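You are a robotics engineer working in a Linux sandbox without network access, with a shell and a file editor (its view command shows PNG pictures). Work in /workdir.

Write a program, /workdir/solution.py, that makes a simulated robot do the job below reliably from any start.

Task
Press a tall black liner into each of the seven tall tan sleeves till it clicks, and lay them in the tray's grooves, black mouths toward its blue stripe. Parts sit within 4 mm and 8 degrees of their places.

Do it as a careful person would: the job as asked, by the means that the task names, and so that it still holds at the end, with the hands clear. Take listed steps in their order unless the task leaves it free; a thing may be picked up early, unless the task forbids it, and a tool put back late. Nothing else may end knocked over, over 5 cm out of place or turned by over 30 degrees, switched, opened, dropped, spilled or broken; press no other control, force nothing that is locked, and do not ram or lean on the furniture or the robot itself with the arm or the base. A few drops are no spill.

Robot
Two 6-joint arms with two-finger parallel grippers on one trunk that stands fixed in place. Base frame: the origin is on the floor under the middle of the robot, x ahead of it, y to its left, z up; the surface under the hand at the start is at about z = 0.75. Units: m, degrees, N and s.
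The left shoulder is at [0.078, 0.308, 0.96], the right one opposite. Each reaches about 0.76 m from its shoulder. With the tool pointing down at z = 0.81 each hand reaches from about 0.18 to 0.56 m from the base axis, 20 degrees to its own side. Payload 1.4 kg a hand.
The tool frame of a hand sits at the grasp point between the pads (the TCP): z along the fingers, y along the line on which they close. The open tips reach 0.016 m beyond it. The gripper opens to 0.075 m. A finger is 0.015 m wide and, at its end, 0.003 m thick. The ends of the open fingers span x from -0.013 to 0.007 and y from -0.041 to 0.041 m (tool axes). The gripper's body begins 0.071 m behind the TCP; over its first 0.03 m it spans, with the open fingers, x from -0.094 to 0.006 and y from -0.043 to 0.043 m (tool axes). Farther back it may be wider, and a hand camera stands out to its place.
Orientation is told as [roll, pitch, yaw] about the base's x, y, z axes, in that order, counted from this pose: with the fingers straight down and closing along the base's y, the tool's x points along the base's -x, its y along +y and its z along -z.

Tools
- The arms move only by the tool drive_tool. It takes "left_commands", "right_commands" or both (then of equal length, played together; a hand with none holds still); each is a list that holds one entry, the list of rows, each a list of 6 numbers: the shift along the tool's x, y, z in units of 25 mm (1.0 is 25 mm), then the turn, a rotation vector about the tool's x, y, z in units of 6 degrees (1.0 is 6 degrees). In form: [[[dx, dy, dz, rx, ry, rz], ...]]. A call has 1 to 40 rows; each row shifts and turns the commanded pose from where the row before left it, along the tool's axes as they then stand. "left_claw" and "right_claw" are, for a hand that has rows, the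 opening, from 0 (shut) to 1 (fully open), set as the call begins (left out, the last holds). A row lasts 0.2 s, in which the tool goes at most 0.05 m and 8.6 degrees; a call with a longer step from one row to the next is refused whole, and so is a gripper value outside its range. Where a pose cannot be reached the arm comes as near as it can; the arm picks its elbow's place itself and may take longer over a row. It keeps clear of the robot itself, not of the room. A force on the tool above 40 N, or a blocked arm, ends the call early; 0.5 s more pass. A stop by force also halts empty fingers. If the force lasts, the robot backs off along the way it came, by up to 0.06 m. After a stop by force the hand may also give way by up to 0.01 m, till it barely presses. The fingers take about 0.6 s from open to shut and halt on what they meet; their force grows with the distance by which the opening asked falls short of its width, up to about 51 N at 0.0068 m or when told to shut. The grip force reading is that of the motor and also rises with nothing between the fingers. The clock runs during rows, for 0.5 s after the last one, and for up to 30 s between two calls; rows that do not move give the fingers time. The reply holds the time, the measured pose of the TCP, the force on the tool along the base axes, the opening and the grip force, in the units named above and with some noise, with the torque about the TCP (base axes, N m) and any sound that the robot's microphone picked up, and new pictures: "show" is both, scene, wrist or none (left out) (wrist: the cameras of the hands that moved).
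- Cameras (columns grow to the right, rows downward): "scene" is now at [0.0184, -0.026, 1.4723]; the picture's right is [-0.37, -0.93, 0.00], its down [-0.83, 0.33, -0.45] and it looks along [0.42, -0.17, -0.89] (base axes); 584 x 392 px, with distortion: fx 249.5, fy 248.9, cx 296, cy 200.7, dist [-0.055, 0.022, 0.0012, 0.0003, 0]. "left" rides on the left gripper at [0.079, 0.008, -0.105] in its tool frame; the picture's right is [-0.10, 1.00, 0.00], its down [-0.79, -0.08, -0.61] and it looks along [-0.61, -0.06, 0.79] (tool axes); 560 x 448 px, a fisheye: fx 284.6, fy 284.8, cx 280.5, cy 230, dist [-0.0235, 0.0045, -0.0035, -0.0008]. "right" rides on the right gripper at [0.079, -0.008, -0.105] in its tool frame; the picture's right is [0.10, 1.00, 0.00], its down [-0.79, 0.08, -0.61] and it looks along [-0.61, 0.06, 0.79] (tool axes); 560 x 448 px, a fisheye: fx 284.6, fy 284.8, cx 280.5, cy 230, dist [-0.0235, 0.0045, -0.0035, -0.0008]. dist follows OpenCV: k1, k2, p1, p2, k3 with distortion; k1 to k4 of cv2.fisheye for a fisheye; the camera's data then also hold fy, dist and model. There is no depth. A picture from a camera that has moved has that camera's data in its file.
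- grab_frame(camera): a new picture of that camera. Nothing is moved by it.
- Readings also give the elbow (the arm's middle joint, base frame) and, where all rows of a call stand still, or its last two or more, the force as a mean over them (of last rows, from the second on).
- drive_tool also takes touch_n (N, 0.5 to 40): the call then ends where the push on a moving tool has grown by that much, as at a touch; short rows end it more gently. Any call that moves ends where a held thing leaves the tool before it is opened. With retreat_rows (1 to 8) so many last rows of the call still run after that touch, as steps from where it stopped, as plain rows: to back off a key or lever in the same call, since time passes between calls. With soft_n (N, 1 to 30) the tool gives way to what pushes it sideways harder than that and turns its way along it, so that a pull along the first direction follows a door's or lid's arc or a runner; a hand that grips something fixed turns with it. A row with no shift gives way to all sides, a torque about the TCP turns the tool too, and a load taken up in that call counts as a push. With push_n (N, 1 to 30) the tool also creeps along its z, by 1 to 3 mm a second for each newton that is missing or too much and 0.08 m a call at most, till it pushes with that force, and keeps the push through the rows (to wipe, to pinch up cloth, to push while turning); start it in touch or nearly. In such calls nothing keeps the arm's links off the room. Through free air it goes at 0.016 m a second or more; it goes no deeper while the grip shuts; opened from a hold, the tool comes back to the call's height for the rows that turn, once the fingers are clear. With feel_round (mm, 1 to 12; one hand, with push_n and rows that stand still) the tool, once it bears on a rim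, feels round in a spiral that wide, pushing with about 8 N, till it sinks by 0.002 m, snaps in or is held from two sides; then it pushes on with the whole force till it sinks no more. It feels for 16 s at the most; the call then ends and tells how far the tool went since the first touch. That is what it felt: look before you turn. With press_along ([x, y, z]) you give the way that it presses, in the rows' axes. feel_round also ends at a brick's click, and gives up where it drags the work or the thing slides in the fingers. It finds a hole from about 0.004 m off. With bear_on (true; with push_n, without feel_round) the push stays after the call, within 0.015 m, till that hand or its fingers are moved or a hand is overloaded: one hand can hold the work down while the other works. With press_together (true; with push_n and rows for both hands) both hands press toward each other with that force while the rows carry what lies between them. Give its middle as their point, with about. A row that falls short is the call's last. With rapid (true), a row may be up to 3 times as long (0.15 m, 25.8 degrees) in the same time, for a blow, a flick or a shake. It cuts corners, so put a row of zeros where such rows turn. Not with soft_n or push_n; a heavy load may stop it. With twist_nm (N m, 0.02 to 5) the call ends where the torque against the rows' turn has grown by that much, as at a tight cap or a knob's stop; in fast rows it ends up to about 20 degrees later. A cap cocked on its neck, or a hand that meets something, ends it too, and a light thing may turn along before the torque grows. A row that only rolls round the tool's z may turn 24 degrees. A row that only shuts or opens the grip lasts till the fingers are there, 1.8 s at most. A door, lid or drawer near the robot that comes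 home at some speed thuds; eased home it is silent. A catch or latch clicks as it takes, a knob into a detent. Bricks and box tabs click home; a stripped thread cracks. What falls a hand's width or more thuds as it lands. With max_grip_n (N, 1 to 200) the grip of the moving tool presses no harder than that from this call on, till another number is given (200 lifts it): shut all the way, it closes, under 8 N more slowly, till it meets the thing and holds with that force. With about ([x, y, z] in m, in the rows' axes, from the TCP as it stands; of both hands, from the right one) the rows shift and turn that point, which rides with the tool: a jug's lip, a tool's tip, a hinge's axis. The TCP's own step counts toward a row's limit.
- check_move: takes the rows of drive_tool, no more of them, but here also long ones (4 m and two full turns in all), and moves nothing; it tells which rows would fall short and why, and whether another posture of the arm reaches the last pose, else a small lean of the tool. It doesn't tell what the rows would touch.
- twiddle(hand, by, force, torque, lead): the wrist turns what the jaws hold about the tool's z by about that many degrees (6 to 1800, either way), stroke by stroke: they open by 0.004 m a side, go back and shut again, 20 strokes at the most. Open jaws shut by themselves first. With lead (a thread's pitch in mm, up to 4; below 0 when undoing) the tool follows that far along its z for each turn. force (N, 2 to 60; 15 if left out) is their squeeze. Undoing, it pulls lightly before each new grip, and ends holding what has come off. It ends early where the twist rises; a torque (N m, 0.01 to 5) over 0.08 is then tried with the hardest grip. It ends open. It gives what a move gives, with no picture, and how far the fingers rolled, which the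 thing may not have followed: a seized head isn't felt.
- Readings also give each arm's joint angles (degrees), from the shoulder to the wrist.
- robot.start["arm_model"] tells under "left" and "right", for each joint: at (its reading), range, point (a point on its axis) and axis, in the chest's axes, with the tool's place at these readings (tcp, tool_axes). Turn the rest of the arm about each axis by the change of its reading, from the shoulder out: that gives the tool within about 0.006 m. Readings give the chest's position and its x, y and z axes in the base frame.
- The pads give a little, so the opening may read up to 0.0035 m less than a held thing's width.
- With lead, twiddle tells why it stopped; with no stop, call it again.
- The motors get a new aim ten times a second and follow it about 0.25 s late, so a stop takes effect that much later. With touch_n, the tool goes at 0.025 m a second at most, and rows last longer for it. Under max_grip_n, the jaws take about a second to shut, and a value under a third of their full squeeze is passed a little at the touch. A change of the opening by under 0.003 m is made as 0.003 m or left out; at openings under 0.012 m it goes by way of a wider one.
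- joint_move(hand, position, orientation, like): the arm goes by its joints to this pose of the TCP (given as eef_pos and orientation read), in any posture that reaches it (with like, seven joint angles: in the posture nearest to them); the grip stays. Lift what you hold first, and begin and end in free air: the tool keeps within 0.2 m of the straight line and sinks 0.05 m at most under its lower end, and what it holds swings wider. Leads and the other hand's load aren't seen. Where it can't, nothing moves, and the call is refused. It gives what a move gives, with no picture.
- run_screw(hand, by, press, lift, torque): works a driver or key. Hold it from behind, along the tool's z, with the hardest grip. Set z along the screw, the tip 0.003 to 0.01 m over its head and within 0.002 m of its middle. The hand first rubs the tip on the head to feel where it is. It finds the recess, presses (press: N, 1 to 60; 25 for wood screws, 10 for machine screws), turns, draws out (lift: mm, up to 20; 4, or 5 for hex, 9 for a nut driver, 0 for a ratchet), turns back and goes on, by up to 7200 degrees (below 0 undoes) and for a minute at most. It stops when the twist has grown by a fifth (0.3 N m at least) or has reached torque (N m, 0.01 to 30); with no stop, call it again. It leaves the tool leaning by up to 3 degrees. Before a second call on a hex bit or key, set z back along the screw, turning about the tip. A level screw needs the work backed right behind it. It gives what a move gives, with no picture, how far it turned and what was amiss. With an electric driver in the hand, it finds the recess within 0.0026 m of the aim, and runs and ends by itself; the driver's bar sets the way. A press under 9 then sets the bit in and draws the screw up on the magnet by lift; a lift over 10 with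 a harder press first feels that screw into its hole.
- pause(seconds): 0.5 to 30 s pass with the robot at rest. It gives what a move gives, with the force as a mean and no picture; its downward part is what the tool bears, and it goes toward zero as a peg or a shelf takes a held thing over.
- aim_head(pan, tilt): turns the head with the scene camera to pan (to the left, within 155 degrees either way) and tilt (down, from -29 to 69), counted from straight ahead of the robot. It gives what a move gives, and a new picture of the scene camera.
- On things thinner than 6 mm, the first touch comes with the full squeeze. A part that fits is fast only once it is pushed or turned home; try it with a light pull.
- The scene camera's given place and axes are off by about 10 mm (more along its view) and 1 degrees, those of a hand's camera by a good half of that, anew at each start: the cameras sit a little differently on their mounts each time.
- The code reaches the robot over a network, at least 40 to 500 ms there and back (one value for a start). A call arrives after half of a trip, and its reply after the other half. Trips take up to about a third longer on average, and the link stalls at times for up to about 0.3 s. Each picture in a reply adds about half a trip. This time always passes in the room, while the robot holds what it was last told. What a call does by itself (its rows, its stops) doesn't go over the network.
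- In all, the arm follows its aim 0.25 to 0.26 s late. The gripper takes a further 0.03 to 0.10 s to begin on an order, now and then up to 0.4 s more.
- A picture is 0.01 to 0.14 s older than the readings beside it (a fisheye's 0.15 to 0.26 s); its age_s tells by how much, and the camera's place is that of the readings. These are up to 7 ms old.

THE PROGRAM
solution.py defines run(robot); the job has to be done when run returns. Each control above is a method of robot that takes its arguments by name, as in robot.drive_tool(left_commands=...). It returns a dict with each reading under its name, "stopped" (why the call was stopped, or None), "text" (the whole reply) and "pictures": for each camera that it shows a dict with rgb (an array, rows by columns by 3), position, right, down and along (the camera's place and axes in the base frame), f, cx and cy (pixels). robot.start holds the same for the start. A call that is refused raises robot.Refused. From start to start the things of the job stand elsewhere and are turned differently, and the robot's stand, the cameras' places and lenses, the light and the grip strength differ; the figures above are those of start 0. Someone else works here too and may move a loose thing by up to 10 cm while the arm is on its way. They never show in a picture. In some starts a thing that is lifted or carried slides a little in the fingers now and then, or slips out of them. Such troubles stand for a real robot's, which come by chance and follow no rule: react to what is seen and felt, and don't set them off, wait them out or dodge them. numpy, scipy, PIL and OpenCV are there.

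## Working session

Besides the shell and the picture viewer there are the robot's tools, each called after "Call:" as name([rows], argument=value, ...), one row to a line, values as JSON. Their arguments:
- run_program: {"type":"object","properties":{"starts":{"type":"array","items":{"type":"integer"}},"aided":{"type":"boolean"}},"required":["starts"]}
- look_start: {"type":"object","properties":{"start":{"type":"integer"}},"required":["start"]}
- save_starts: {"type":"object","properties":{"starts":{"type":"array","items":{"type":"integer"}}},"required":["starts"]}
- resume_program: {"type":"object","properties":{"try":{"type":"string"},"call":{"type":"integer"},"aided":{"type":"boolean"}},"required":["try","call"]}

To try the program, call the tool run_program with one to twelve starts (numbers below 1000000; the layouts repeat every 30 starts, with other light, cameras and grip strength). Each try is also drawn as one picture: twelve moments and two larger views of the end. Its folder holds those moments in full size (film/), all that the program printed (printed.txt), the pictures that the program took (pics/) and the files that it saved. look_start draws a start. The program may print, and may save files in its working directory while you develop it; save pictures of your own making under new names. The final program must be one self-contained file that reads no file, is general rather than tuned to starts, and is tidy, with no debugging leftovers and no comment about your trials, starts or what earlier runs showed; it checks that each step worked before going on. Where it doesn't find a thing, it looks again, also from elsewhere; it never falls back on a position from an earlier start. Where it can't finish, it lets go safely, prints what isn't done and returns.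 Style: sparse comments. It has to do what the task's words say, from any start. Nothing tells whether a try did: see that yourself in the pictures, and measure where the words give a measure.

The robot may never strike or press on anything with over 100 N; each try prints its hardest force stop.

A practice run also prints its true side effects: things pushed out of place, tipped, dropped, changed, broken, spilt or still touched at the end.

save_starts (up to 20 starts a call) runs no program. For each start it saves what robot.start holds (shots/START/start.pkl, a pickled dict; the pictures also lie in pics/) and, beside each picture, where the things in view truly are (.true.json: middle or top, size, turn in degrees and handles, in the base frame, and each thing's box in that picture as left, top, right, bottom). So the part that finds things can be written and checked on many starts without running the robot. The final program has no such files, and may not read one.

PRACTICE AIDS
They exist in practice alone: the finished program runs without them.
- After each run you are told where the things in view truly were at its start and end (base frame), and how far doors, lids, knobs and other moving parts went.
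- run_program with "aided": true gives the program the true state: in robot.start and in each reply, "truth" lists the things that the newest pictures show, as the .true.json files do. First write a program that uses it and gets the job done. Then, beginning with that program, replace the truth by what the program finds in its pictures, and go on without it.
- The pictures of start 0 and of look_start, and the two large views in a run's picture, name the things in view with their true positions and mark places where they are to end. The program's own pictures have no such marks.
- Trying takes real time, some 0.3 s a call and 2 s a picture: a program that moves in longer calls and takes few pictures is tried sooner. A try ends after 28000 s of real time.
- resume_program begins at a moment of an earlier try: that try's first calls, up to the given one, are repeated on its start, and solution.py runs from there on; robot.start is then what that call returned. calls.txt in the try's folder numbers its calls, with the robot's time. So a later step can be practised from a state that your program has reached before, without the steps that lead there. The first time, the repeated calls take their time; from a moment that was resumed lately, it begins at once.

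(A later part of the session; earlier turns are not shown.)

```bash
cd /workdir && sed -n 330,760p solution.py
```

```text
        outline = rectangle(0, 0, *half)
        self.points, self.outward = np.swapaxes(np.array(outline + inner_edges, float), 0, 1)
        self.outline = np.arange(len(self.points)) < len(outline)
        ends = np.abs(self.outward[:, 0]) > 0.5
        self.groups = [g for g in (self.outline & ends, self.outline & ~ends, ~self.outline) if g.any()]
        self.where = None

    def frame(self, where=None):
        where = self.where if where is None else where
        return pose(about(UP, where[..., 2]), where * [1, 1, 0] + self.top * UP)

    def across(self, view):
        T = self.frame()
        outward = turned(T, self.outward)
        return view.across(carried(T, self.points), np.cross(UP, outward), outward)

    def guesses(self, view, scales=(1,)):
        """The likeliest places in a picture, from a template match on its top view."""
        cell, corner = 0.003, np.array([0.08, -0.62])
        xy = corner + cell * np.moveaxis(np.mgrid[:250, :380], 0, -1)
        uv = view.pixels(np.dstack([xy, np.full(xy.shape[:2], self.top)]))
        free = (sample(view.free, uv) > 0.99).astype(np.float32)
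        bright = np.log(sample(view.red, uv) + 25)
        bright = cv2.GaussianBlur(np.clip(bright - np.median(bright[free > 0]), 0, 0.6) * free, (0, 0), 1)
        bright += 0.3 * (1 - cv2.GaussianBlur(free, (0, 0), 1))
        size = int(norm(self.half) * 1.25 / cell) + 4
        depths = np.where(self.outline, 0.005, 0.003)[:, None]
        best, choice = np.full(free.shape, -1, np.float32), np.zeros(free.shape + (2,))
        for scale, yaw in grid(scales, np.arange(-180, 180, 4) * DEG):
            kernel = np.zeros((2 * size + 1,) * 2, np.float32)
            for sign in (-1, 1):
                p = (self.points + sign * depths * self.outward) @ about(UP, yaw).T * scale
                np.add.at(kernel, tuple(np.round(p[:, :2] / cell).astype(int).T + size), -sign / len(p))
            score = cv2.filter2D(bright, -1, kernel)
            choice[score > best] = yaw, scale
            best = np.maximum(best, score)
        for _ in range(4):
            i, j = np.unravel_index(np.argmax(best), best.shape)
            yield np.r_[xy[i, j], choice[i, j, 0]]
            best[max(i - 8, 0):i + 9, max(j - 8, 0):j + 9] = -1


def fixtures():
    """The tray's stripe lies toward its own -y."""
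    holes = [(x, 0.026) for x in (-0.078, -0.026, 0.026, 0.078)] + [(x, -0.026) for x in (-0.052, 0, 0.052)]
    return (Fixture((0.165, 0.05), 0.012, rectangle(0, -0.0418, 0.158, 0.0046, -1)),
            Fixture((0.104, 0.052), 0.016, [e for x, y in holes for e in hole(x, y, 0.0107)]),
            Fixture((0.0297, 0.0297), 0.018, [], loose=False))


# ---------------------------------------------------------------- calibration

ARM_DOUBT = np.r_[[0.012] * 3, [1.5 * DEG] * 3, [2 * DEG] * 3, [4 * DEG] * 3, [0.007] * 3, [0.7 * DEG] * 3,
                  [0.5 * DEG] * 4]
SLACK = np.array([0.1, 0.08, 0.08, 0.15, 0.15, 0.15]) * DEG


class ArmModel:
    """Turns readings into true poses. errors: base (6), joint zeros (6), camera mount (6), sag (4)."""

    def __init__(self, start, side):
        self.side, self.sign = side, 1 if side == 'left' else -1
        chest = pose(np.array(start['chest axes']).T, start['chest position'])
        self.shoulder = chest @ pose(p=[0.06, 0.3 * self.sign, 0])
        self.errors = np.zeros(len(ARM_DOUBT))
        picture = start['pictures'][side]
        self.balance = colour_balance(picture)
        axes = Rotation.from_matrix(np.array([picture[k] for k in ('right', 'down', 'along')]).T).as_matrix()
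        self.nominal_mount = inverse(read_pose(start, side)) @ pose(axes, picture['position'])

    def readings(self, reply):
        """The joint angles, and the small pose that makes up for their rounding."""
        q = read_joints(reply, self.side)
        return q, inverse(self.shoulder @ forward(q)) @ read_pose(reply, self.side)

    def bent(self, q, errors):
        pitch = np.cumsum(q[..., 1:4], -1)
        fore, hand = np.cos(pitch[..., 1]), np.cos(pitch[..., 2]) * np.cos(q[..., 4])
        load = np.stack([np.sin(pitch[..., 0]) + fore - 1.2, fore - 0.7, hand - 0.3,
                         np.sin(pitch[..., 2]) * np.sin(q[..., 4])], -1)
        return errors[..., 6:12] + (errors[..., 18:22] * load) @ np.eye(6)[1:5]

    def true_pose(self, q, errors=None):
        errors = self.errors if errors is None else errors
        return self.shoulder @ twist(errors[..., :6]) @ forward(q + self.bent(q, errors))

    def joints_for(self, T):
        """Stays short of a straight elbow, where the force reading is of no use."""
        q, spare = backward(inverse(self.shoulder @ twist(self.errors[:6])) @ T, 16 * DEG)
        return q - self.bent(q - self.errors[6:12], self.errors), spare

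    def mount(self, errors=None):
        return self.nominal_mount @ twist((self.errors if errors is None else errors)[..., 12:18])


class Calibration:
    """A filter over both arms' errors and the fixtures' places, fed with the edges in every picture."""

    def __init__(self, arms, room):
        self.arms, self.fixtures, self.hider = arms, room.fixtures, room.hider
        doubt = np.r_[ARM_DOUBT, ARM_DOUBT, np.ones(3 * len(self.fixtures))]
        self.mean, self.covariance = np.zeros(len(doubt)), np.diag(doubt ** 2)
        self.latest, self.ready = self.covariance.copy(), False

    def slots(self, thing):
        size = len(ARM_DOUBT)
        if thing in self.arms:
            return size * self.arms.index(thing) + np.arange(size)
        return 2 * size + 3 * self.fixtures.index(thing) + np.arange(3)

    def state(self):
        return np.concatenate([a.errors for a in self.arms]
                              + [np.zeros(3) if f.where is None else f.where for f in self.fixtures])

    def adopt(self, x):
        for arm in self.arms:
            arm.errors = x[self.slots(arm)].copy()
        for fixture in self.known():
            fixture.where = x[self.slots(fixture)].copy()

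    def known(self):
        return [f for f in self.fixtures if f.where is not None]

    def restart(self, fixture, where):
        slots = self.slots(fixture)
        fixture.where, self.mean[slots] = where.copy(), where
        self.covariance[slots], self.covariance[:, slots] = 0, 0
        self.covariance[slots, slots] = [0.01, 0.01, 1]

    def misfit(self, view):
        arm, size = view.arm, len(ARM_DOUBT)

        def residuals(x):
            mount = arm.mount(x[:, :size])
            camera = arm.true_pose(view.joints + x[:, -6:], x[:, :size]) @ view.rest @ mount
            parts = [np.zeros((len(x), 0))]
            for fixture, (chosen, at, normal) in view.marks.items():
                k = size + 3 * self.fixtures.index(fixture)
                points = carried(fixture.frame(x[:, k:k + 3]), fixture.points[chosen])
                parts.append(dot(view.pixels(points, camera) - at, normal))
            if view.finger_marks:
                points, at, normal = view.finger_marks
                parts.append(dot(view.pixels(points, mount) - at, normal))
            return np.hstack(parts)
        return residuals

    def solve(self, views, scale=0.7, rounds=2, keep=False):
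        size = len(self.mean)
        x = np.concatenate([self.state()] + [v.slack for v in views])
        prior = np.diag(np.r_[np.zeros(size), np.tile(SLACK ** -2, len(views))])
        prior[:size, :size] = np.linalg.inv(self.covariance)
        for _ in range(rounds):
            H, g = prior.copy(), prior @ (x - np.r_[self.mean, np.zeros(len(x) - size)])
            for k, view in enumerate(views):
                slots = np.r_[self.slots(view.arm), 2 * len(ARM_DOUBT):size, size + 6 * k + np.arange(6)]
                H_view, g_view = linearised(self.misfit(view), x[slots], scale)
                H[np.ix_(slots, slots)] += H_view
                g[slots] += g_view
            x = x - np.linalg.solve(H, g)
        self.adopt(x)
        for k, view in enumerate(views):
            view.slack = x[size + 6 * k:][:6]
            view.place()
        self.latest = np.linalg.inv(H)[:size, :size]
        if keep:
            self.mean, self.covariance = x[:size], self.latest.copy()

    def pin(self):
        """Ties the frame to the fixtures as they now lie, so that it doesn't drift away from the parts."""
        slots = np.concatenate([self.slots(f) for f in self.fixtures])
        information = np.linalg.inv(self.covariance)
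        information[slots, slots] += np.tile([0.0001, 0.0001, 0.001], len(self.fixtures)) ** -2
        self.covariance = np.linalg.inv(information)
        self.latest, self.ready = self.covariance.copy(), True

    def doubt(self, arm, q):
        """How far off the things in a picture may appear at these joint angles (m)."""
        slots, size = self.slots(arm), len(ARM_DOUBT)
        errors = arm.errors + np.vstack([np.zeros(size), 1e-6 * np.eye(size)])
        cameras = arm.true_pose(q[..., None, :], errors) @ arm.mount(errors)
        spots = carried(cameras, 0.12 * np.array([[-1, -1, 2], [1, -1, 2]]))
        J = (spots[..., 1:, :, :] - spots[..., :1, :, :]).reshape(q.shape[:-1] + (size, 6)) / 1e-6
        known = [s for f in self.known()[:1] for s in self.slots(f)]
        covariance = self.latest[np.ix_(slots, slots)]
        if known:
            link = self.latest[np.ix_(slots, known)]
            covariance = covariance - link @ np.linalg.solve(self.latest[np.ix_(known, known)], link.T)
        return np.sqrt(np.einsum('...ik,ij,...jk->...', J, covariance, J) / 2)

    def clear(self, view, fixture):
        """Which of a fixture's edge points are neither hidden nor seen at a grazing angle."""
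        points = carried(fixture.frame(), fixture.points)
        return (unit(view.T[:3, 3] - points)[:, 2] > 0.25) & ~self.hider(fixture)(view, points)

    def mark(self, view, reach, fixtures):
        """Finds the fixtures' edges. Gives for each how many are in view and the share that lies as foreseen."""
        view.marks, result = {}, {}
        for fixture in fixtures:
            at, normal = fixture.across(view)
            seen, found, pixel = view.edges(view.red, at, normal, reach, 5)
            seen &= self.clear(view, fixture)
            found &= seen
            view.marks[fixture] = found, pixel[found], normal[found]
            good = found & (norm(pixel - at) < 0.9)
            shares = [(good[g].sum() + 2) / (seen[g].sum() + 2) + 0.15 for g in fixture.groups]
            result[fixture] = seen.mean(), min(good.sum() / max(seen.sum(), 1), *shares)
        return result

    def lock(self, view, fixtures, reaches, others=()):
        for reach in reaches:
            self.mark(view, reach, fixtures)
            self.solve([*others, view], max(0.7, reach / 3))
        return self.mark(view, 2, fixtures)

    def aim(self, view, span):
        """Turns the camera's assumed pose until the known fixtures roughly cover their pictures."""
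        points, outward = (np.vstack([f(x) for x in self.known()])[::2] for f in (
            lambda x: carried(x.frame(), x.points[x.outline]), lambda x: turned(x.frame(), x.outward[x.outline])))
        image, pivot = cv2.GaussianBlur(np.log(view.red + 25), (0, 0), 2), pose(p=0.13 * UP)
        for step in (span / 6, span / 18):
            tries = view.T @ pivot @ pose(rot(grid(*[np.arange(-6, 7) * step] * 3))) @ inverse(pivot)
            inner, outer = (view.pixels(points + d * outward, tries) for d in (-0.004, 0.004))
            fall = np.clip(sample(image, inner) - sample(image, outer), -0.3, 0.5)
            view.T = tries[np.argmax(np.sum(fall * sample(view.free, inner) * sample(view.free, outer), 1))]

    def find_fingers(self, view):
        points, tangents, outward = finger_edges(view.opening)
        arm, slots = view.arm, self.slots(view.arm)
        lit = view.lit.astype(np.float32)
        if view.finger_marks is None and self.covariance[slots[12], slots[12]] > 0.003 ** 2:
            tries = arm.mount() @ pose(p=grid(*[np.arange(-10, 11) * 0.002] * 2, np.arange(-4, 5) * 0.005))
            inner, outer = (view.pixels(points + d * outward, tries) for d in (-0.0015, 0.0015))
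            fall = np.minimum(np.log(sample(view.light, outer) + 15) - np.log(sample(view.light, inner) + 15), 0.8)
            mount = tries[np.argmax(np.sum(fall - sample(view.light, inner) / 200, 1))]
        else:
            mount = arm.mount()
        for reach in (5, 3, 2):
            view.tool = tool = view.T @ inverse(mount)
            at, normal = view.across(carried(tool, points), turned(tool, tangents), turned(tool, outward))
            _, found, pixel = view.edges(view.dark, at, normal, reach, 5, lit)
            view.finger_marks = points[found], pixel[found], normal[found]
            H, g = linearised(lambda x: dot(view.pixels(points[found], mount @ twist(x)) - pixel[found], normal[found]),
                              np.zeros(6), reach / 3)
            mount = mount @ twist(-np.linalg.solve(H + np.diag(ARM_DOUBT[12:18] ** -2), g))
        return mount

    def snapshot(self, views):
        """Gives a function that undoes what is learnt from now on."""
        state, places = self.state(), [f.where for f in self.fixtures]
        beliefs = self.mean.copy(), self.covariance.copy(), self.latest.copy()
        fits = [(v, v.slack.copy(), dict(v.marks)) for v in views]

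        def undo():
            self.adopt(state)
            self.mean, self.covariance, self.latest = (b.copy() for b in beliefs)
            for fixture, where in zip(self.fixtures, places):
                fixture.where = where
            for view, slack, marks in fits:
                view.slack, view.marks = slack.copy(), dict(marks)
                view.place()
        return undo

    def find(self, fixture, view, others=(), scales=(1,)):
        """Seeks a fixture anywhere in the picture."""
        undo = self.snapshot([*others, view])
        rest = [f for f in view.marks if f is not fixture]
        for where in list(fixture.guesses(view, scales)):
            self.restart(fixture, where)
            for other in others:
                other.marks.pop(fixture, None)
            in_view, share = self.lock(view, rest + [fixture], (9, 6, 4, 3, 2), others)[fixture]
            if in_view > 0.5 and share > 0.75 and all(view.marks[fixture][0][g].sum() > 7 for g in fixture.groups):
                return True
            undo()
        return False

    def locate(self, view, others=()):
        """Fits the view to the fixtures that it shows. Gives those that aren't where they should be."""
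        undo = self.snapshot([*others, view])
        doubt = self.doubt(view.arm, view.joints)
        shown = [f for f, (in_view, _) in self.mark(view, 2, self.known()).items() if in_view > 0.15 or doubt > 0.01]
        amiss = []
        for span in (0, 5 * DEG, 14 * DEG)[:2 + (doubt > 0.005)] if shown else ():
            if span:
                self.aim(view, span)
            result = self.lock(view, shown, (9, 6, 4, 3, 2) if doubt > 0.003 else (5, 3, 2), others)
            good = [f for f, (in_view, share) in result.items() if in_view > 0.15 and share > 0.7]
            amiss = [f for f, (in_view, share) in result.items() if in_view > 0.4 and share < 0.5 and f.loose]
            if good and (doubt < 0.005 or (not amiss and sum(result[f][0] for f in good if f.loose) > 0.55)):
                self.lock(view, good, (2,), others)
                return amiss
            undo()
        view.marks = {}
        return amiss


# ---------------------------------------------------------------- the parts

class Shape:
    """A solid of revolution. Stations are (place along the axis toward the mouth, radius) in mm; a seam is where
    the colour changes. Lying on the table, its middle is at the height bed and its axis rises by rake."""

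    def __init__(self, name, closed_end, sides, bulges, mouth, waist, seams=(), bed=11.5, rake=0):
        self.name, self.waist, self.bed, self.rake = name, waist / 1000, bed / 1000, rake
        self.sides, self.rings = np.array(sides) / 1000, np.array([closed_end, mouth, *seams]) / 1000
        self.bulges = np.array([closed_end, *bulges, mouth]) / 1000
        self.half, self.radius = mouth[0] / 1000, 0.0115

    def outline(self, centre, axis, eye):
        """The points of the silhouette and the seams as seen from eye, their tangents and outward directions."""
        ahead = (eye - centre) @ axis
        aside = eye - centre - ahead * axis
        away, toward = norm(aside), unit(aside)
        s, r = np.vstack([self.sides, self.sides, np.repeat(self.rings, 16, 0)]).T
        grazing = np.arccos(np.minimum(self.sides[:, 1] / away, 1))
        angle = np.r_[-grazing, grazing, np.tile(np.arange(16) + 0.5, len(self.rings)) * np.pi / 8]
        ring = (np.arange(len(s)) - 2 * len(self.sides)) // 16
        radial = np.cos(angle)[:, None] * toward + np.sin(angle)[:, None] * np.cross(axis, toward)
        facing = np.cos(angle) * away - r
        end_on = abs(ahead) > 2 * away + self.half
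        shown = np.where(ring >= 0, end_on | (np.sign(s * (ahead - s)) * facing < -0.25 * away), away > 1.5 * r)
        tangents = np.where(ring[:, None] >= 0, np.cross(axis, radial), axis)
        points = centre + s[:, None] * axis + r[:, None] * radial
        rays = unit(eye - points)
        normal = unit(np.cross(rays, tangents))
        leaving = (ring < 2)[:, None] * radial + ((ring >= 0) * np.sign(s))[:, None] * axis
        outward = normal * np.sign(dot(normal, leaving))[:, None]
        for along, size in self.bulges if abs(ahead) > self.half else ():
            through = points + rays * ((along - s) / (rays @ axis))[:, None] + 0.0003 * outward
            shown &= (np.abs(s - along) < 0.0035) | (norm(through - centre - along * axis) > size + 0.0001)
        shown = np.where(ring == 2, facing > 0.3 * away + 0.012, shown)
        return points[shown], tangents[shown], outward[shown]

    def likeness(self, view):
        return view.black if self is LINER else view.tan if self is SLEEVE else view.either

    def resting(self, place, axis, floor):
        """A part that stands or lies at this place."""
        if abs(axis[2]) > 0.7:
            return Part(self, np.r_[place[:2], floor + self.half], UP * np.sign(axis[2]))
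        return Part(self, np.r_[place[:2], floor + self.bed], unit(axis * [1, 1, 0]) + self.rake * UP)


BAMBOO = np.array([(-25, 11.5), (-19, 11.1), (-13, 10.9), (-7, 10.85), (-1, 11.1), (12, 11.25), (17, 11), (23, 11.5)])
SLEEVE = Shape('sleeve', (-28.8, 11.2), BAMBOO, [(5.5, 11.8)], (29, 11.9), 11.2)
LINER = Shape('liner', (-27.3, 8.6), [(s, 9.5) for s in range(-23, 20, 6)], [], (27.3, 11.3), 9.5, bed=10.5, rake=0.036)
CASE = Shape('case', (-30.3, 11.2), BAMBOO - [1.5, 0], [(4, 11.8), (27.5, 11.9)], (30.3, 11.3), 11.2, [(27.5, 11.6)])
COLLAR, ENDS = 0.003, np.array([-0.028, 0.028])

FREE = np.array([0.02, 0.02, 0.004, 0.15, 0.15, 0.5])
RESTING = np.array([0.02, 0.02, 0.0004, 0.02, 0.02, 0.5])
LEANING = np.array([0.003, 0.003, 0.001, 0.1, 0.1, 0.5])


class Part:
    """axis points to the mouth, and sureness tells how plainly the pictures have shown which end that is."""

    def __init__(self, shape, centre, axis, in_hand=False):
        self.shape, self.centre, self.axis, self.in_hand = shape, np.array(centre, float), unit(axis), in_hand
        self.sureness, self.pressed, self.failures = 0, False, 0

    def moved(self, T=np.eye(4)):
        part = copy.copy(self)
        part.centre, part.axis = turned(T, self.centre) + T[:3, 3], turned(T, self.axis)
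        return part

    def take_pose(self, other):
        self.centre, self.axis = other.centre, other.axis

    def at(self, along):
        return self.centre + np.multiply.outer(along, self.axis)

    def stands(self):
        return abs(self.axis[2]) > 0.7

    def hull(self, margin=0, radius=None):
        radius = (radius or self.shape.radius) + margin
        ring = carried(frame_of(self.axis), radius * heading(np.arange(12) * np.pi / 6))
        return np.vstack([self.at(s * (self.shape.half + margin)) + ring for s in (-1, 1)])

    def distance(self, points):
        d = points - self.centre
        along = d @ self.axis
        return outside(np.abs(along) - self.shape.half, np.sqrt(np.abs(dot(d, d) - along ** 2)) - self.shape.radius)

    def marks(self, view, reach, hidden):
        """The outline's points, which are in view, which have an edge near, its pixel, and the normals."""
        points, tangents, outward = self.shape.outline(self.centre, self.axis, view.T[:3, 3])
        at, normal = view.across(points, tangents, outward)
        mask = view.unmasked if self.in_hand else view.free
        image, likeness = (view.dark, view.black) if self.shape is LINER else (view.warmth, view.tan)
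        seen, found, pixel = view.edges(image, at, normal, reach, 1.5, mask, likeness)
        along = (points - self.centre) @ self.axis
        collar = (self.shape is CASE) & (along > CASE.half - 0.001)
        pale = (self.shape is SLEEVE and self.axis[2] < -0.7) & (along < -0.028) & ~found
        for some, image, least, likeness in ((collar, view.dark, 1.5, view.either), (pale, view.red, 10, None)):
            if some.any():
                _, found[some], pixel[some] = view.edges(image, at[some], normal[some], reach, least, mask, likeness)
        seen &= ~hidden(view, points)
        return points, seen, found & seen, pixel, normal

    def coverage(self, view):
        """By how many pixels its own colour outweighs others within the silhouette, and the silhouette's size."""
        mask = np.zeros(view.red.shape, np.uint8)
        view.fill(mask, self.hull(radius=self.shape.waist))
        if self.shape is not LINER and (view.T[:3, 3] - self.centre) @ self.axis < -self.shape.half:
            view.fill(mask, self.hull()[:12], 0)
        mask = mask * (view.unmasked if self.in_hand else view.free)
        return np.sum(mask * (2 * self.shape.likeness(view) - 1)), mask.sum() + 1

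    def fit(self, views, hidden, doubt=FREE, axes=np.eye(3), reaches=(0.005, 0.003, 0.0015)):
        """Fits the silhouettes. doubt tells how far it may shift along and turn about the given axes.
        Gives the share of the outline that is in view and the share of that which lies on edges."""
        before, x = self.moved(), np.zeros(6)

        def motion(x):
            R = rot(x[..., 3:] @ axes.T)
            return pose(R, before.centre + x[..., :3] @ axes.T - turned(R, before.centre))

        scales = [v.focal[0] / norm(v.T[:3, 3] - self.centre) for v in views]
        for reach in reaches:
            marks = [self.marks(v, max(2, round(reach * s)), hidden) for v, s in zip(views, scales)]
            undo = inverse(motion(x))

            def misfit(x):
                return np.hstack([dot(v.pixels(carried(motion(x) @ undo, points[found])) - pixel[found], normal[found])
                                  / max(1, reach * s / 2)
                                  for v, s, (points, _, found, pixel, normal) in zip(views, scales, marks)])
            for _ in range(2):
                H, g = linearised(misfit, x, 0.7)
                x = x - np.linalg.solve(H + np.diag(doubt ** -2), g + x / doubt ** 2)
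```

```bash
cd /workdir && sed -n 760,1180p solution.py
```

```text
                x = x - np.linalg.solve(H + np.diag(doubt ** -2), g + x / doubt ** 2)
            self.take_pose(before.moved(motion(x)))
        return self.agreement(views, hidden)

    def agreement(self, views, hidden):
        in_view, seen, good = 0, np.zeros(2), np.zeros(2)
        for view in views:
            points, visible, found, pixel, _ = self.marks(view, 3, hidden)
            tolerance = 0.7 + 0.0004 * view.focal[0] / norm(view.T[:3, 3] - self.centre)
            on_end = (np.abs((points - self.centre) @ self.axis) > 0.027).astype(int)
            in_view = max(in_view, visible.mean())
            np.add.at(seen, on_end, visible)
            np.add.at(good, on_end, found & (norm(pixel - view.pixels(points)) < tolerance))
        return in_view, min(good.sum() / max(seen.sum(), 1), (good[1] + 1) / (seen[1] + 1) + 0.25)

    def refit(self, view, hidden, doubt, nudges=(), axes=np.eye(3), least=0.6):
        """Like fit, but where that fails it begins anew from each nudge. Leaves the part alone if none helps."""
        results, (covered, size) = [], self.coverage(view)
        for x in np.vstack([np.zeros(6), *nudges]):
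            trial = Part(self.shape, self.centre + axes @ x[:3], rot(axes @ x[3:]) @ self.axis, self.in_hand)
            in_view, share = trial.fit([view], hidden, doubt, axes, (0.004, 0.0025, 0.0012))
            share -= 4 * max(0, (covered - trial.coverage(view)[0]) / size - 0.04)
            results.append((share * min(1, in_view / 0.35) - 0.05 * x.any(), in_view, share, trial))
            if results[-1][0] > 0.87:
                break
        _, in_view, share, best = max(results, key=lambda result: result[0])
        if in_view > 0.25 and share > least:
            self.take_pose(best)
            return True
        return False

    def end_votes(self, view, hidden, end):
        """Numbers above 0 where this end looks like the mouth, below 0 where it doesn't."""
        shape, face = self.shape, self.at(end * self.shape.half)
        to_eye, near = unit(view.T[:3, 3] - face), norm(view.T[:3, 3] - face) < 0.28
        sideways, facing = unit(np.cross(self.axis, to_eye)), end * self.axis @ to_eye
        back = np.cross(sideways, self.axis)
        spots = face + np.array([0 * back, 0.005 * sideways, -0.005 * sideways, 0.004 * back, -0.004 * back])
        mask = view.unmasked if self.in_hand else view.free

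        def shown(image, points):
            lifted = points + 0.002 * to_eye
            clear = (view.values(mask, points) > 0.99).all() and not hidden(view, lifted).any()
            return view.values(image, points) if clear else np.full(len(points), np.nan)

        if shape is LINER:
            for side in (-1, 1):
                ear = self.at(end * 0.0264) + np.outer([0.007, 0.0105, 0.015], side * sideways)
                inner, middle, outer = shown(view.light, ear)
                if outer > inner + 15:
                    yield (0.45 - np.clip((middle - inner) / (outer - inner), 0, 1)) * 3
        elif shape is CASE and facing > (-0.3 if near else 0.3):
            half_ring = heading(np.arange(-2, 3) * np.pi / 5) @ np.array([back, sideways, UP])
            if facing < 0.3:
                vote = np.minimum(4 * shown(view.black, self.at(end * 0.0288) + 0.011 * half_ring[1:4]).mean() - 1, 1)
            else:
                rim = np.vstack([self.at(end * s) - 0.0102 * half_ring for s in (0.0273, 0.0303)])
                vote = np.minimum(1 - 2 * shown(view.tan, rim).max(), 4 * shown(view.black, spots).mean() - 1)
            if np.isfinite(vote):
                yield vote if near and facing > 0 else max(vote, 0)
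        elif shape is SLEEVE and facing > 0.2:
            brown = np.median(shown(view.warmth, spots) / (shown(view.red, spots) + 8))
            if np.isfinite(brown):
                yield np.clip(max((brown - 0.36) / 0.15, 5 * np.median(shown(view.black, spots)) - 4), -1, 1)

    def orient(self, views, hidden):
        """Weighs anew which end is the mouth, and tells whether that has turned the part round."""
        votes = [end * vote for view in views for end in (-1, 1) for vote in self.end_votes(view, hidden, end)]
        sureness = self.sureness + np.sum(votes) / (len(votes) + 0.5)
        self.axis, self.sureness = -self.axis if sureness < 0 else self.axis, abs(sureness)
        return sureness < 0

    def recast(self, views, hidden):
        """Makes a sleeve a case if it shows a liner's collar, and a case a sleeve if it plainly has none."""
        middle = self.at(-COLLAR / 2 * (self.shape is CASE))
        cases = [Part(CASE, middle + end * COLLAR / 2 * self.axis, end * self.axis) for end in (-1, 1)]
        collars = [np.mean([vote for v in views for vote in case.end_votes(v, hidden, 1)] or [0]) for case in cases]
        if self.shape is SLEEVE and max(collars) > 0.3:
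            self.take_pose(cases[np.argmax(collars)])
            self.shape, self.sureness = CASE, max(collars)
        elif self.shape is CASE and collars[0] < 0.3 and collars[1] < -0.5:
            self.shape, self.centre, self.sureness = SLEEVE, middle, 0


def outside(*gaps):
    """Signed distance from a box or a cylinder, given the distances beyond its faces."""
    return np.sqrt(sum(np.maximum(g, 0) ** 2 for g in gaps)) + np.minimum(np.maximum.reduce(gaps), 0)


# ---------------------------------------------------------------- the room

CELL, CORNER = 0.003, np.array([0.12, -0.75])
CELLS = CORNER + CELL * np.moveaxis(np.mgrid[:240, :460], 0, -1)
STAND_FRONT, STAND_BOTTOM, STAND_TOP, FARTHEST = 0.166, 0.83, 0.86, 0.74
DISH_FLOOR, GROOVE_FLOOR, NEST_FLOOR = TABLE + 0.004, TABLE + 0.004, TABLE + 0.008
GROOVES, GROOVE_MIDDLE = 0.044 * np.arange(-3, 4), -0.001


def level(z):
    return np.dstack([CELLS, np.broadcast_to(z, CELLS.shape[:2])])


def on_map(image, points):
    uv = (points[..., :2] - CORNER)[..., ::-1] / CELL
    return sample(image, np.clip(uv, 0, np.array(image.shape[::-1]) - 1))


def distances(mask):
    """Signed distance from the edge of a region of the map."""
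    inner, outer = (cv2.distanceTransform(m.astype(np.uint8), cv2.DIST_L2, 5) for m in (mask, ~mask))
    return np.minimum(outer - inner, 1000) * CELL


def opened(mask, size):
    return cv2.morphologyEx(mask.astype(np.uint8), cv2.MORPH_OPEN, np.ones((size, size), np.uint8)) > 0


def oblong(half_x, half_y, yaw, rim):
    """A template that is positive within a rectangle and negative on a rim around it."""
    size = int((np.hypot(half_x, half_y) + 1.5 * rim) / CELL)
    xy = CELL * np.moveaxis(np.mgrid[-size:size + 1, -size:size + 1], 0, -1) @ about(UP, yaw)[:2, :2]
    gap = np.max(np.abs(xy) - [half_x, half_y], -1)
    inner, outer = (gap < 0) & (gap > -2 * rim), (gap > CELL / 2) & (gap < rim)
    return (inner / inner.sum() - outer / outer.sum()).astype(np.float32)


def matches(image, half_x, half_y, yaws, rim):
    scores = np.array([cv2.filter2D(image.astype(np.float32), -1, oblong(half_x, half_y, yaw, rim)) for yaw in yaws])
    return scores.max(0), yaws[scores.argmax(0)]


def peaks(score, least):
    found = np.argwhere((score > least) & (score >= cv2.dilate(score, np.ones((7, 7), np.uint8))))
    return sorted(map(tuple, found), key=lambda cell: -score[cell])[:25]


class Room:
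    """What stands on the table. dish is the grey tray that the sleeves come on; lean is the slope at which the
    clutter is taken to recede, as the poster does."""

    def __init__(self):
        self.tray, self.rack, self.nest = self.fixtures = fixtures()
        self.dish = Fixture((0.12, 0.085), 0.016, [])
        self.parts, self.arms, self.lean = [], [], 0
        self.mat = np.zeros(CELLS.shape[:2], np.float32)
        self.clutter = [(distances(CELLS[..., 0] > 0.58), 0.28)]

    def everything(self):
        return self.parts + [arm.held for arm in self.arms if arm.held]

    def lacking(self, shape):
        """Whether there can be one more part of this shape than are known."""
        count = [part.shape for part in self.everything()].count
        return count(CASE) + max(count(SLEEVE) * (shape is not LINER), count(LINER) * (shape is not SLEEVE)) < WANTED

    def boxes(self, skip=()):
        for fixture in self.fixtures:
            if fixture.where is not None and fixture not in skip:
                yield fixture.frame(), np.r_[fixture.half, 0]
        if self.dish.where is not None:
            for k, side in ((0, -1), (0, 1), (1, -1), (1, 1)):
                half = np.r_[self.dish.half, 0]
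                middle, half[k] = side * (half[k] - 0.003) * np.eye(3)[k], 0.004
                yield self.dish.frame() @ pose(p=middle), half
            yield shifted(self.dish.frame(), (DISH_FLOOR - self.dish.top) * UP), np.r_[self.dish.half, 0]

    def distance(self, points, skip=(), clutter=True):
        """From the nearest thing, the robot's stand and the table included."""
        flat = points.reshape(-1, 3)
        plate = np.maximum(flat[:, 2] - STAND_TOP, STAND_BOTTOM - flat[:, 2])
        d = np.minimum(flat[:, 2] - TABLE, outside(flat[:, 0] - STAND_FRONT - 0.002, plate))
        for image, height in self.clutter if clutter else ():
            foot = flat - self.lean * (flat[:, 2:] - TABLE) * EX
            d = np.minimum(d, outside(on_map(image, foot), flat[:, 2] - TABLE - height))
        low = flat[:, 2] < TABLE + 0.17
        near, least = flat[low], d[low]
        if len(near):
            lo, hi = near.min(0), near.max(0)
            for T, half in self.boxes(skip):
                x, y, z = carried(inverse(T), near).T
                least = np.minimum(least, outside(np.abs(x) - half[0], np.abs(y) - half[1], z))
            for part in self.parts:
                if part not in skip and np.all((part.centre > lo - 0.08) & (part.centre < hi + 0.08)):
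                    least = np.minimum(least, part.distance(near))
        d[low] = least
        return d.reshape(points.shape[:-1])

    def hider(self, *skip):
        """A test for the points that things other than these hide from a view."""
        def hidden(view, points):
            steps = np.r_[0.004:0.03:0.005, 0.03:0.125:0.01][:, None, None]
            return self.distance(points + steps * unit(view.T[:3, 3] - points), skip, False).min(0) < 0.0005
        return hidden

    def within(self, fixture, points, margin=0):
        if fixture.where is None:
            return np.zeros(points.shape[:-1], bool)
        local = turned(inverse(fixture.frame()), points - fixture.frame()[:3, 3])
        return np.all(np.abs(local[..., :2]) < fixture.half + margin, -1)

    def in_nest(self, part):
        return part.stands() and norm(part.centre[:2] - self.nest.where[:2]) < 0.006

    def seated(self, part):
        local = part.moved(inverse(self.tray.frame()))
        return (part.shape is CASE and np.abs(local.centre[0] - GROOVES).min() < 0.003
                and abs(local.centre[1] - GROOVE_MIDDLE) < 0.0028 and -local.axis[1] > np.cos(4.5 * DEG))

    def floor(self, points):
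        z = np.where(self.within(self.dish, points), DISH_FLOOR, TABLE)
        z = np.where(self.within(self.rack, points), self.rack.top, z)
        z = np.where(self.within(self.nest, points, -0.02), NEST_FLOOR, z)
        return np.where(self.within(self.tray, points), GROOVE_FLOOR, z)

    def space(self, points):
        """How far points lie within the free mat and away from the parts."""
        return np.min([on_map(self.mat, points)] + [part.distance(points) for part in self.parts], 0)

    def cover(self, view, things):
        """Which pixels show the table around these things."""
        mask = view.free.copy()
        for thing in things:
            if isinstance(thing, Part):
                view.fill(mask, thing.hull(0.0025), 0)
            elif thing.where is not None:
                rim = thing.points[thing.outline] + 0.004 * thing.outward[thing.outline]
                view.fill(mask, carried(thing.frame(), np.vstack([rim, rim - (thing.top - TABLE) * UP])), 0)
        return mask

    def matted(self, views, z, things):
        """For each cell of the map, how many views show it and how many of them show the blue or green mat."""
        seen, mat = 0, 0
        for view in views:
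            uv = view.pixels(level(z))
            rgb, clear = sample(view.rgb, uv), sample(self.cover(view, things), uv) > 0.99
            seen = seen + clear
            mat = mat + (clear & (rgb[..., 0] + 6 < 0.83 * np.minimum(np.max(rgb[..., 1:], -1), 240)))
        return seen, mat

    def find_dish(self, views):
        seen, mat = self.matted(views, TABLE + 0.012, self.fixtures)
        solid = np.where(seen > 0, mat < 0.2 * seen, 0.3)
        score, yaw = matches(solid, *self.dish.half, np.arange(0, 180, 2) * DEG, 0.012)
        best = np.unravel_index(np.argmax(score), score.shape)
        self.dish.where = np.r_[CELLS[best], yaw[best]] if score[best] > 0.55 else None

    def chart(self, views):
        """Maps the free mat and the clutter: what is broad is taken to be tall."""
        seen, mat = self.matted(views, TABLE, [*self.fixtures, self.dish, *self.parts])
        vacated = np.any([part.distance(level(part.centre[2])) < 0.012 for part in self.parts], 0)
        self.mat = distances(~opened((mat > 0) | vacated & (self.floor(level(TABLE)) == TABLE), 2))
        other = (seen >= 2) & (mat == 0) & (CELLS[..., 0] > 0.21)
        tall = opened(other, 13) | opened((mat == 0) & (CELLS[..., 0] > 0.56), 35)
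        self.clutter = [(distances(tall), 0.28), (distances(opened(other, 3)), 0.014)]

    def fused(self, views, shape, z):
        total, seen = 0, 0
        for view in views:
            points = level(z)
            uv = view.pixels(points)
            weight = (sample(view.free, uv) > 0.99) * np.maximum(unit(view.T[:3, 3] - points)[..., 2] - 0.3, 0)
            total, seen = total + weight * sample(shape.likeness(view), uv), seen + weight
        return (total / np.maximum(seen, 0.1)) ** 2

    def guesses(self, views, shape):
        floor = self.floor(level(TABLE))
        lying, yaws = floor + shape.bed, np.arange(0, 180, 10) * DEG
        score, yaw = matches(self.fused(views, shape, lying), shape.half, shape.waist, yaws, 0.008)
        for cell in peaks(score, 0.3):
            yield Part(shape, np.r_[CELLS[cell], lying[cell]], heading(yaw[cell]))
        column = np.minimum(*(self.fused(views, shape, floor + shape.half + dz) for dz in (-0.018, 0.018)))
        for cell in peaks(matches(column, 0.009, 0.009, np.zeros(1), 0.008)[0], 0.35):
            yield Part(shape, np.r_[CELLS[cell], floor[cell] + shape.half], UP)

    def measure(self, part, views):
        """Fits a part freely, then as if it stood or lay flat if that does as well. Gives the share that fits."""
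        hidden, reaches = self.hider(part), (0.003, 0.0015)
        in_view, share = part.fit(views, hidden, FREE if len(views) > 1 else RESTING, reaches=reaches)
        flat = part.shape.resting(part.centre, part.axis, self.floor(part.centre))
        flat_share = flat.fit(views, hidden, RESTING, reaches=reaches)[1]
        if flat_share > share - 0.07:
            part.centre, part.axis, share = flat.centre, flat.axis, flat_share
        return share if in_view > 0.3 and part.hull()[:, 2].min() > TABLE - 0.004 else 0

    def seek(self, views, shape):
        """Parts of this shape that the views show and that aren't known yet, the best first."""
        fits = []
        for part in self.guesses(views, shape):
            chosen = best_views(views, part)
            if chosen and self.is_new(part) and part.centre[0] < FARTHEST:
                in_view, share = part.fit(chosen, self.hider(), FREE if len(chosen) > 2 else RESTING)
                if in_view > 0.5 and share > 0.5:
                    fits.append((share, part, chosen))
        for _, part, chosen in sorted(fits, key=lambda fit: -fit[0]):
            if self.is_new(part):
                yield part, chosen

    def seek_in_nest(self, views):
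        """Whatever fills the nest's hole is entered as the part that it is most like."""
        trials = [shape.resting(self.nest.where, axis, NEST_FLOOR)
                  for shape, axis in ((SLEEVE, UP), (SLEEVE, -UP), (CASE, UP))]
        chosen, hole = best_views(views, trials[0]), trials[0].at(np.array([-0.017, -0.01]))
        filled = [view.values(view.either, hole).mean() for view in chosen if view.sees(hole).all()]
        if filled and np.mean(filled) > 0.5 and self.is_new(trials[0]):
            part = max(trials, key=lambda trial: trial.fit(chosen, self.hider(), LEANING)[1])
            part.orient(chosen, self.hider())
            self.parts.append(part)

    def recast(self, part, views):
        if part.shape is CASE or part.shape is SLEEVE and self.lacking(LINER):
            part.recast(views, self.hider(part))

    def take_stock(self, views):
        """Checks the known parts against the views and seeks the others. Tells whether all are accounted for."""
        self.find_dish(views)
        for part in list(self.parts):
            chosen = best_views(views, part)
            if chosen and part.agreement(chosen, self.hider(part))[0] > 0.5:
                if self.measure(part, chosen) < 0.65 or part.orient(chosen, self.hider(part)):
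                    self.parts.remove(part)
        for shape in filter(self.lacking, (SLEEVE, LINER, CASE)):
            for part, chosen in self.seek(views, shape):
                part.orient(chosen, self.hider())
                if self.lacking(shape) and self.measure(part, chosen) > 0.7:
                    self.parts.append(part)
        self.seek_in_nest(views)
        for part in self.parts:
            self.recast(part, best_views(views, part))
        self.chart(views)
        return not self.lacking(SLEEVE) and not self.lacking(LINER)

    def is_new(self, part):
        return all(other.distance(part.at(np.array([-0.015, 0, 0.015]))).min() > 0.002 for other in self.parts)


def best_views(views, part, count=5):
    box = part.at(np.linspace(-0.03, 0.03, 5))
    showing = [v for v in views if v.sees(box).mean() > 0.5 and norm(v.T[:3, 3] - part.centre) < 0.6]
    return sorted(showing, key=lambda v: norm(v.T[:3, 3] - part.centre) / v.sees(box).mean())[:count]


# ---------------------------------------------------------------- moving an arm

JAW = 0.075
HOVER = 0.045
ROW = np.repeat([0.025, 6 * DEG], 3)
BACKLASH = np.array([0.17, 0.32, 0.17, 0.17, 0.35, 0.1]) * DEG


def finger_points():
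    """Points on one finger's surface, y counted from its inner face."""
    rows = []
    for z in (16, 12, 8, 4, 0, -5, -10, -17, -24, -31, -40, -50, -62):
        back = np.interp(-z, [-16, 0, 30, 38, 45, 50], [-4, -19, -46, -62, -80, -96])
        thick = np.interp(-z, [-16, 0, 10, 20, 30, 55], [3, 5.7, 7.5, 11, 16, 25])
        rows += [(x, thick, z) for x in np.linspace(back, 7, int(np.ceil((7 - back) / 13)) + 1)]
        rows += [(back, 0, z), (7, 0, z)]
    return np.array(rows) / 1000


FINGER = finger_points()
HOUSING = np.vstack([np.c_[grid([-88, -58, -28, 2], [-37, -12, 12, 37], [-72, -84]), np.full(32, 9)],
                     [[-83, y, -97, 15] for y in (-15, 15)], [[-44, 0, z, 34] for z in (-110, -138, -166)],
                     [[x, 0, -115, 12] for x in (5, 25, 45, 65)]]) / 1000


def rest_rows(count):
    return [[0.0] * 6] * count


class Arm(ArmModel):
    """held is the part between the fingers, in the tool's frame, and width the opening with which it was taken;
    aim is the commanded pose, in the shoulder's frame."""

    def __init__(self, robot, side, room, sounds):
        super().__init__(robot.start, side)
        self.robot, self.room, self.sounds, self.reply = robot, room, sounds, robot.start
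        self.other, self.held, self.width = None, None, 0
        self.slack, self.lag = np.zeros((2, 6))
        self.shunned, self.aim = [], self.read()

    def read(self):
        q, rest = self.readings(self.reply)
        return forward(q) @ rest

    def joints(self):
        return backward(self.read())[0]

    def opening(self):
        return self.reply[self.side + '_opening']

    def tool(self):
        q, rest = self.readings(self.reply)
        return self.true_pose(q + self.slack) @ rest

    def links(self, q):
        """Spheres round the arm above the hand."""
        elbow, pitch, wrist, _ = chain(q + self.bent(q, self.errors))
        ends = np.stack([0 * elbow, elbow, pitch, wrist[..., :3, 3]], -2)
        centres = np.array([np.interp(np.r_[0.4:2:0.17, 2, 2.5], range(4), w) for w in np.eye(4)]).T @ ends
        return carried(self.shoulder @ twist(self.errors[:6]), centres), np.full(centres.shape[-2], 0.045)

    def hand(self, opening):
        """Spheres round the hand, in the tool's frame; the fingertips get the least margin."""
        fingers = np.vstack([on_finger(FINGER, opening, side) for side in (-1, 1)])
        camera = self.nominal_mount[:3, 3] - 0.008 * self.nominal_mount[:3, 2]
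        return np.vstack([camera, fingers, HOUSING[:, :3]]), np.r_[0.021, 0.0016 - 0.04 * fingers[:, 2], HOUSING[:, 3]]

    def bulk(self):
        """A few large spheres round the whole arm as it stands."""
        centres, radii = self.links(self.joints())
        hand = np.array([[0, 0, -5, 45], [-15, 0, -55, 62], [-65, 0, -70, 60], [-44, 0, -125, 42], [-44, 0, -170, 42],
                         [30, 0, -115, 22], [60, 0, -115, 22], [86, 0, -114, 26]]) / 1000
        return np.vstack([centres, carried(self.tool(), hand[:, :3])]), np.r_[radii, hand[:, 3]]

    def pieces(self):
        """Convex sets of points that cover the arm as it stands."""
        ball = unit(grid(*[[-1, 0.01, 1]] * 3))
        housing = grid([-0.097, 0.011], [-0.046, 0.046], [-0.063, -0.095])
        centres, radii = self.bulk()
        far = norm(centres - self.tool()[:3, 3]) > 0.11
```

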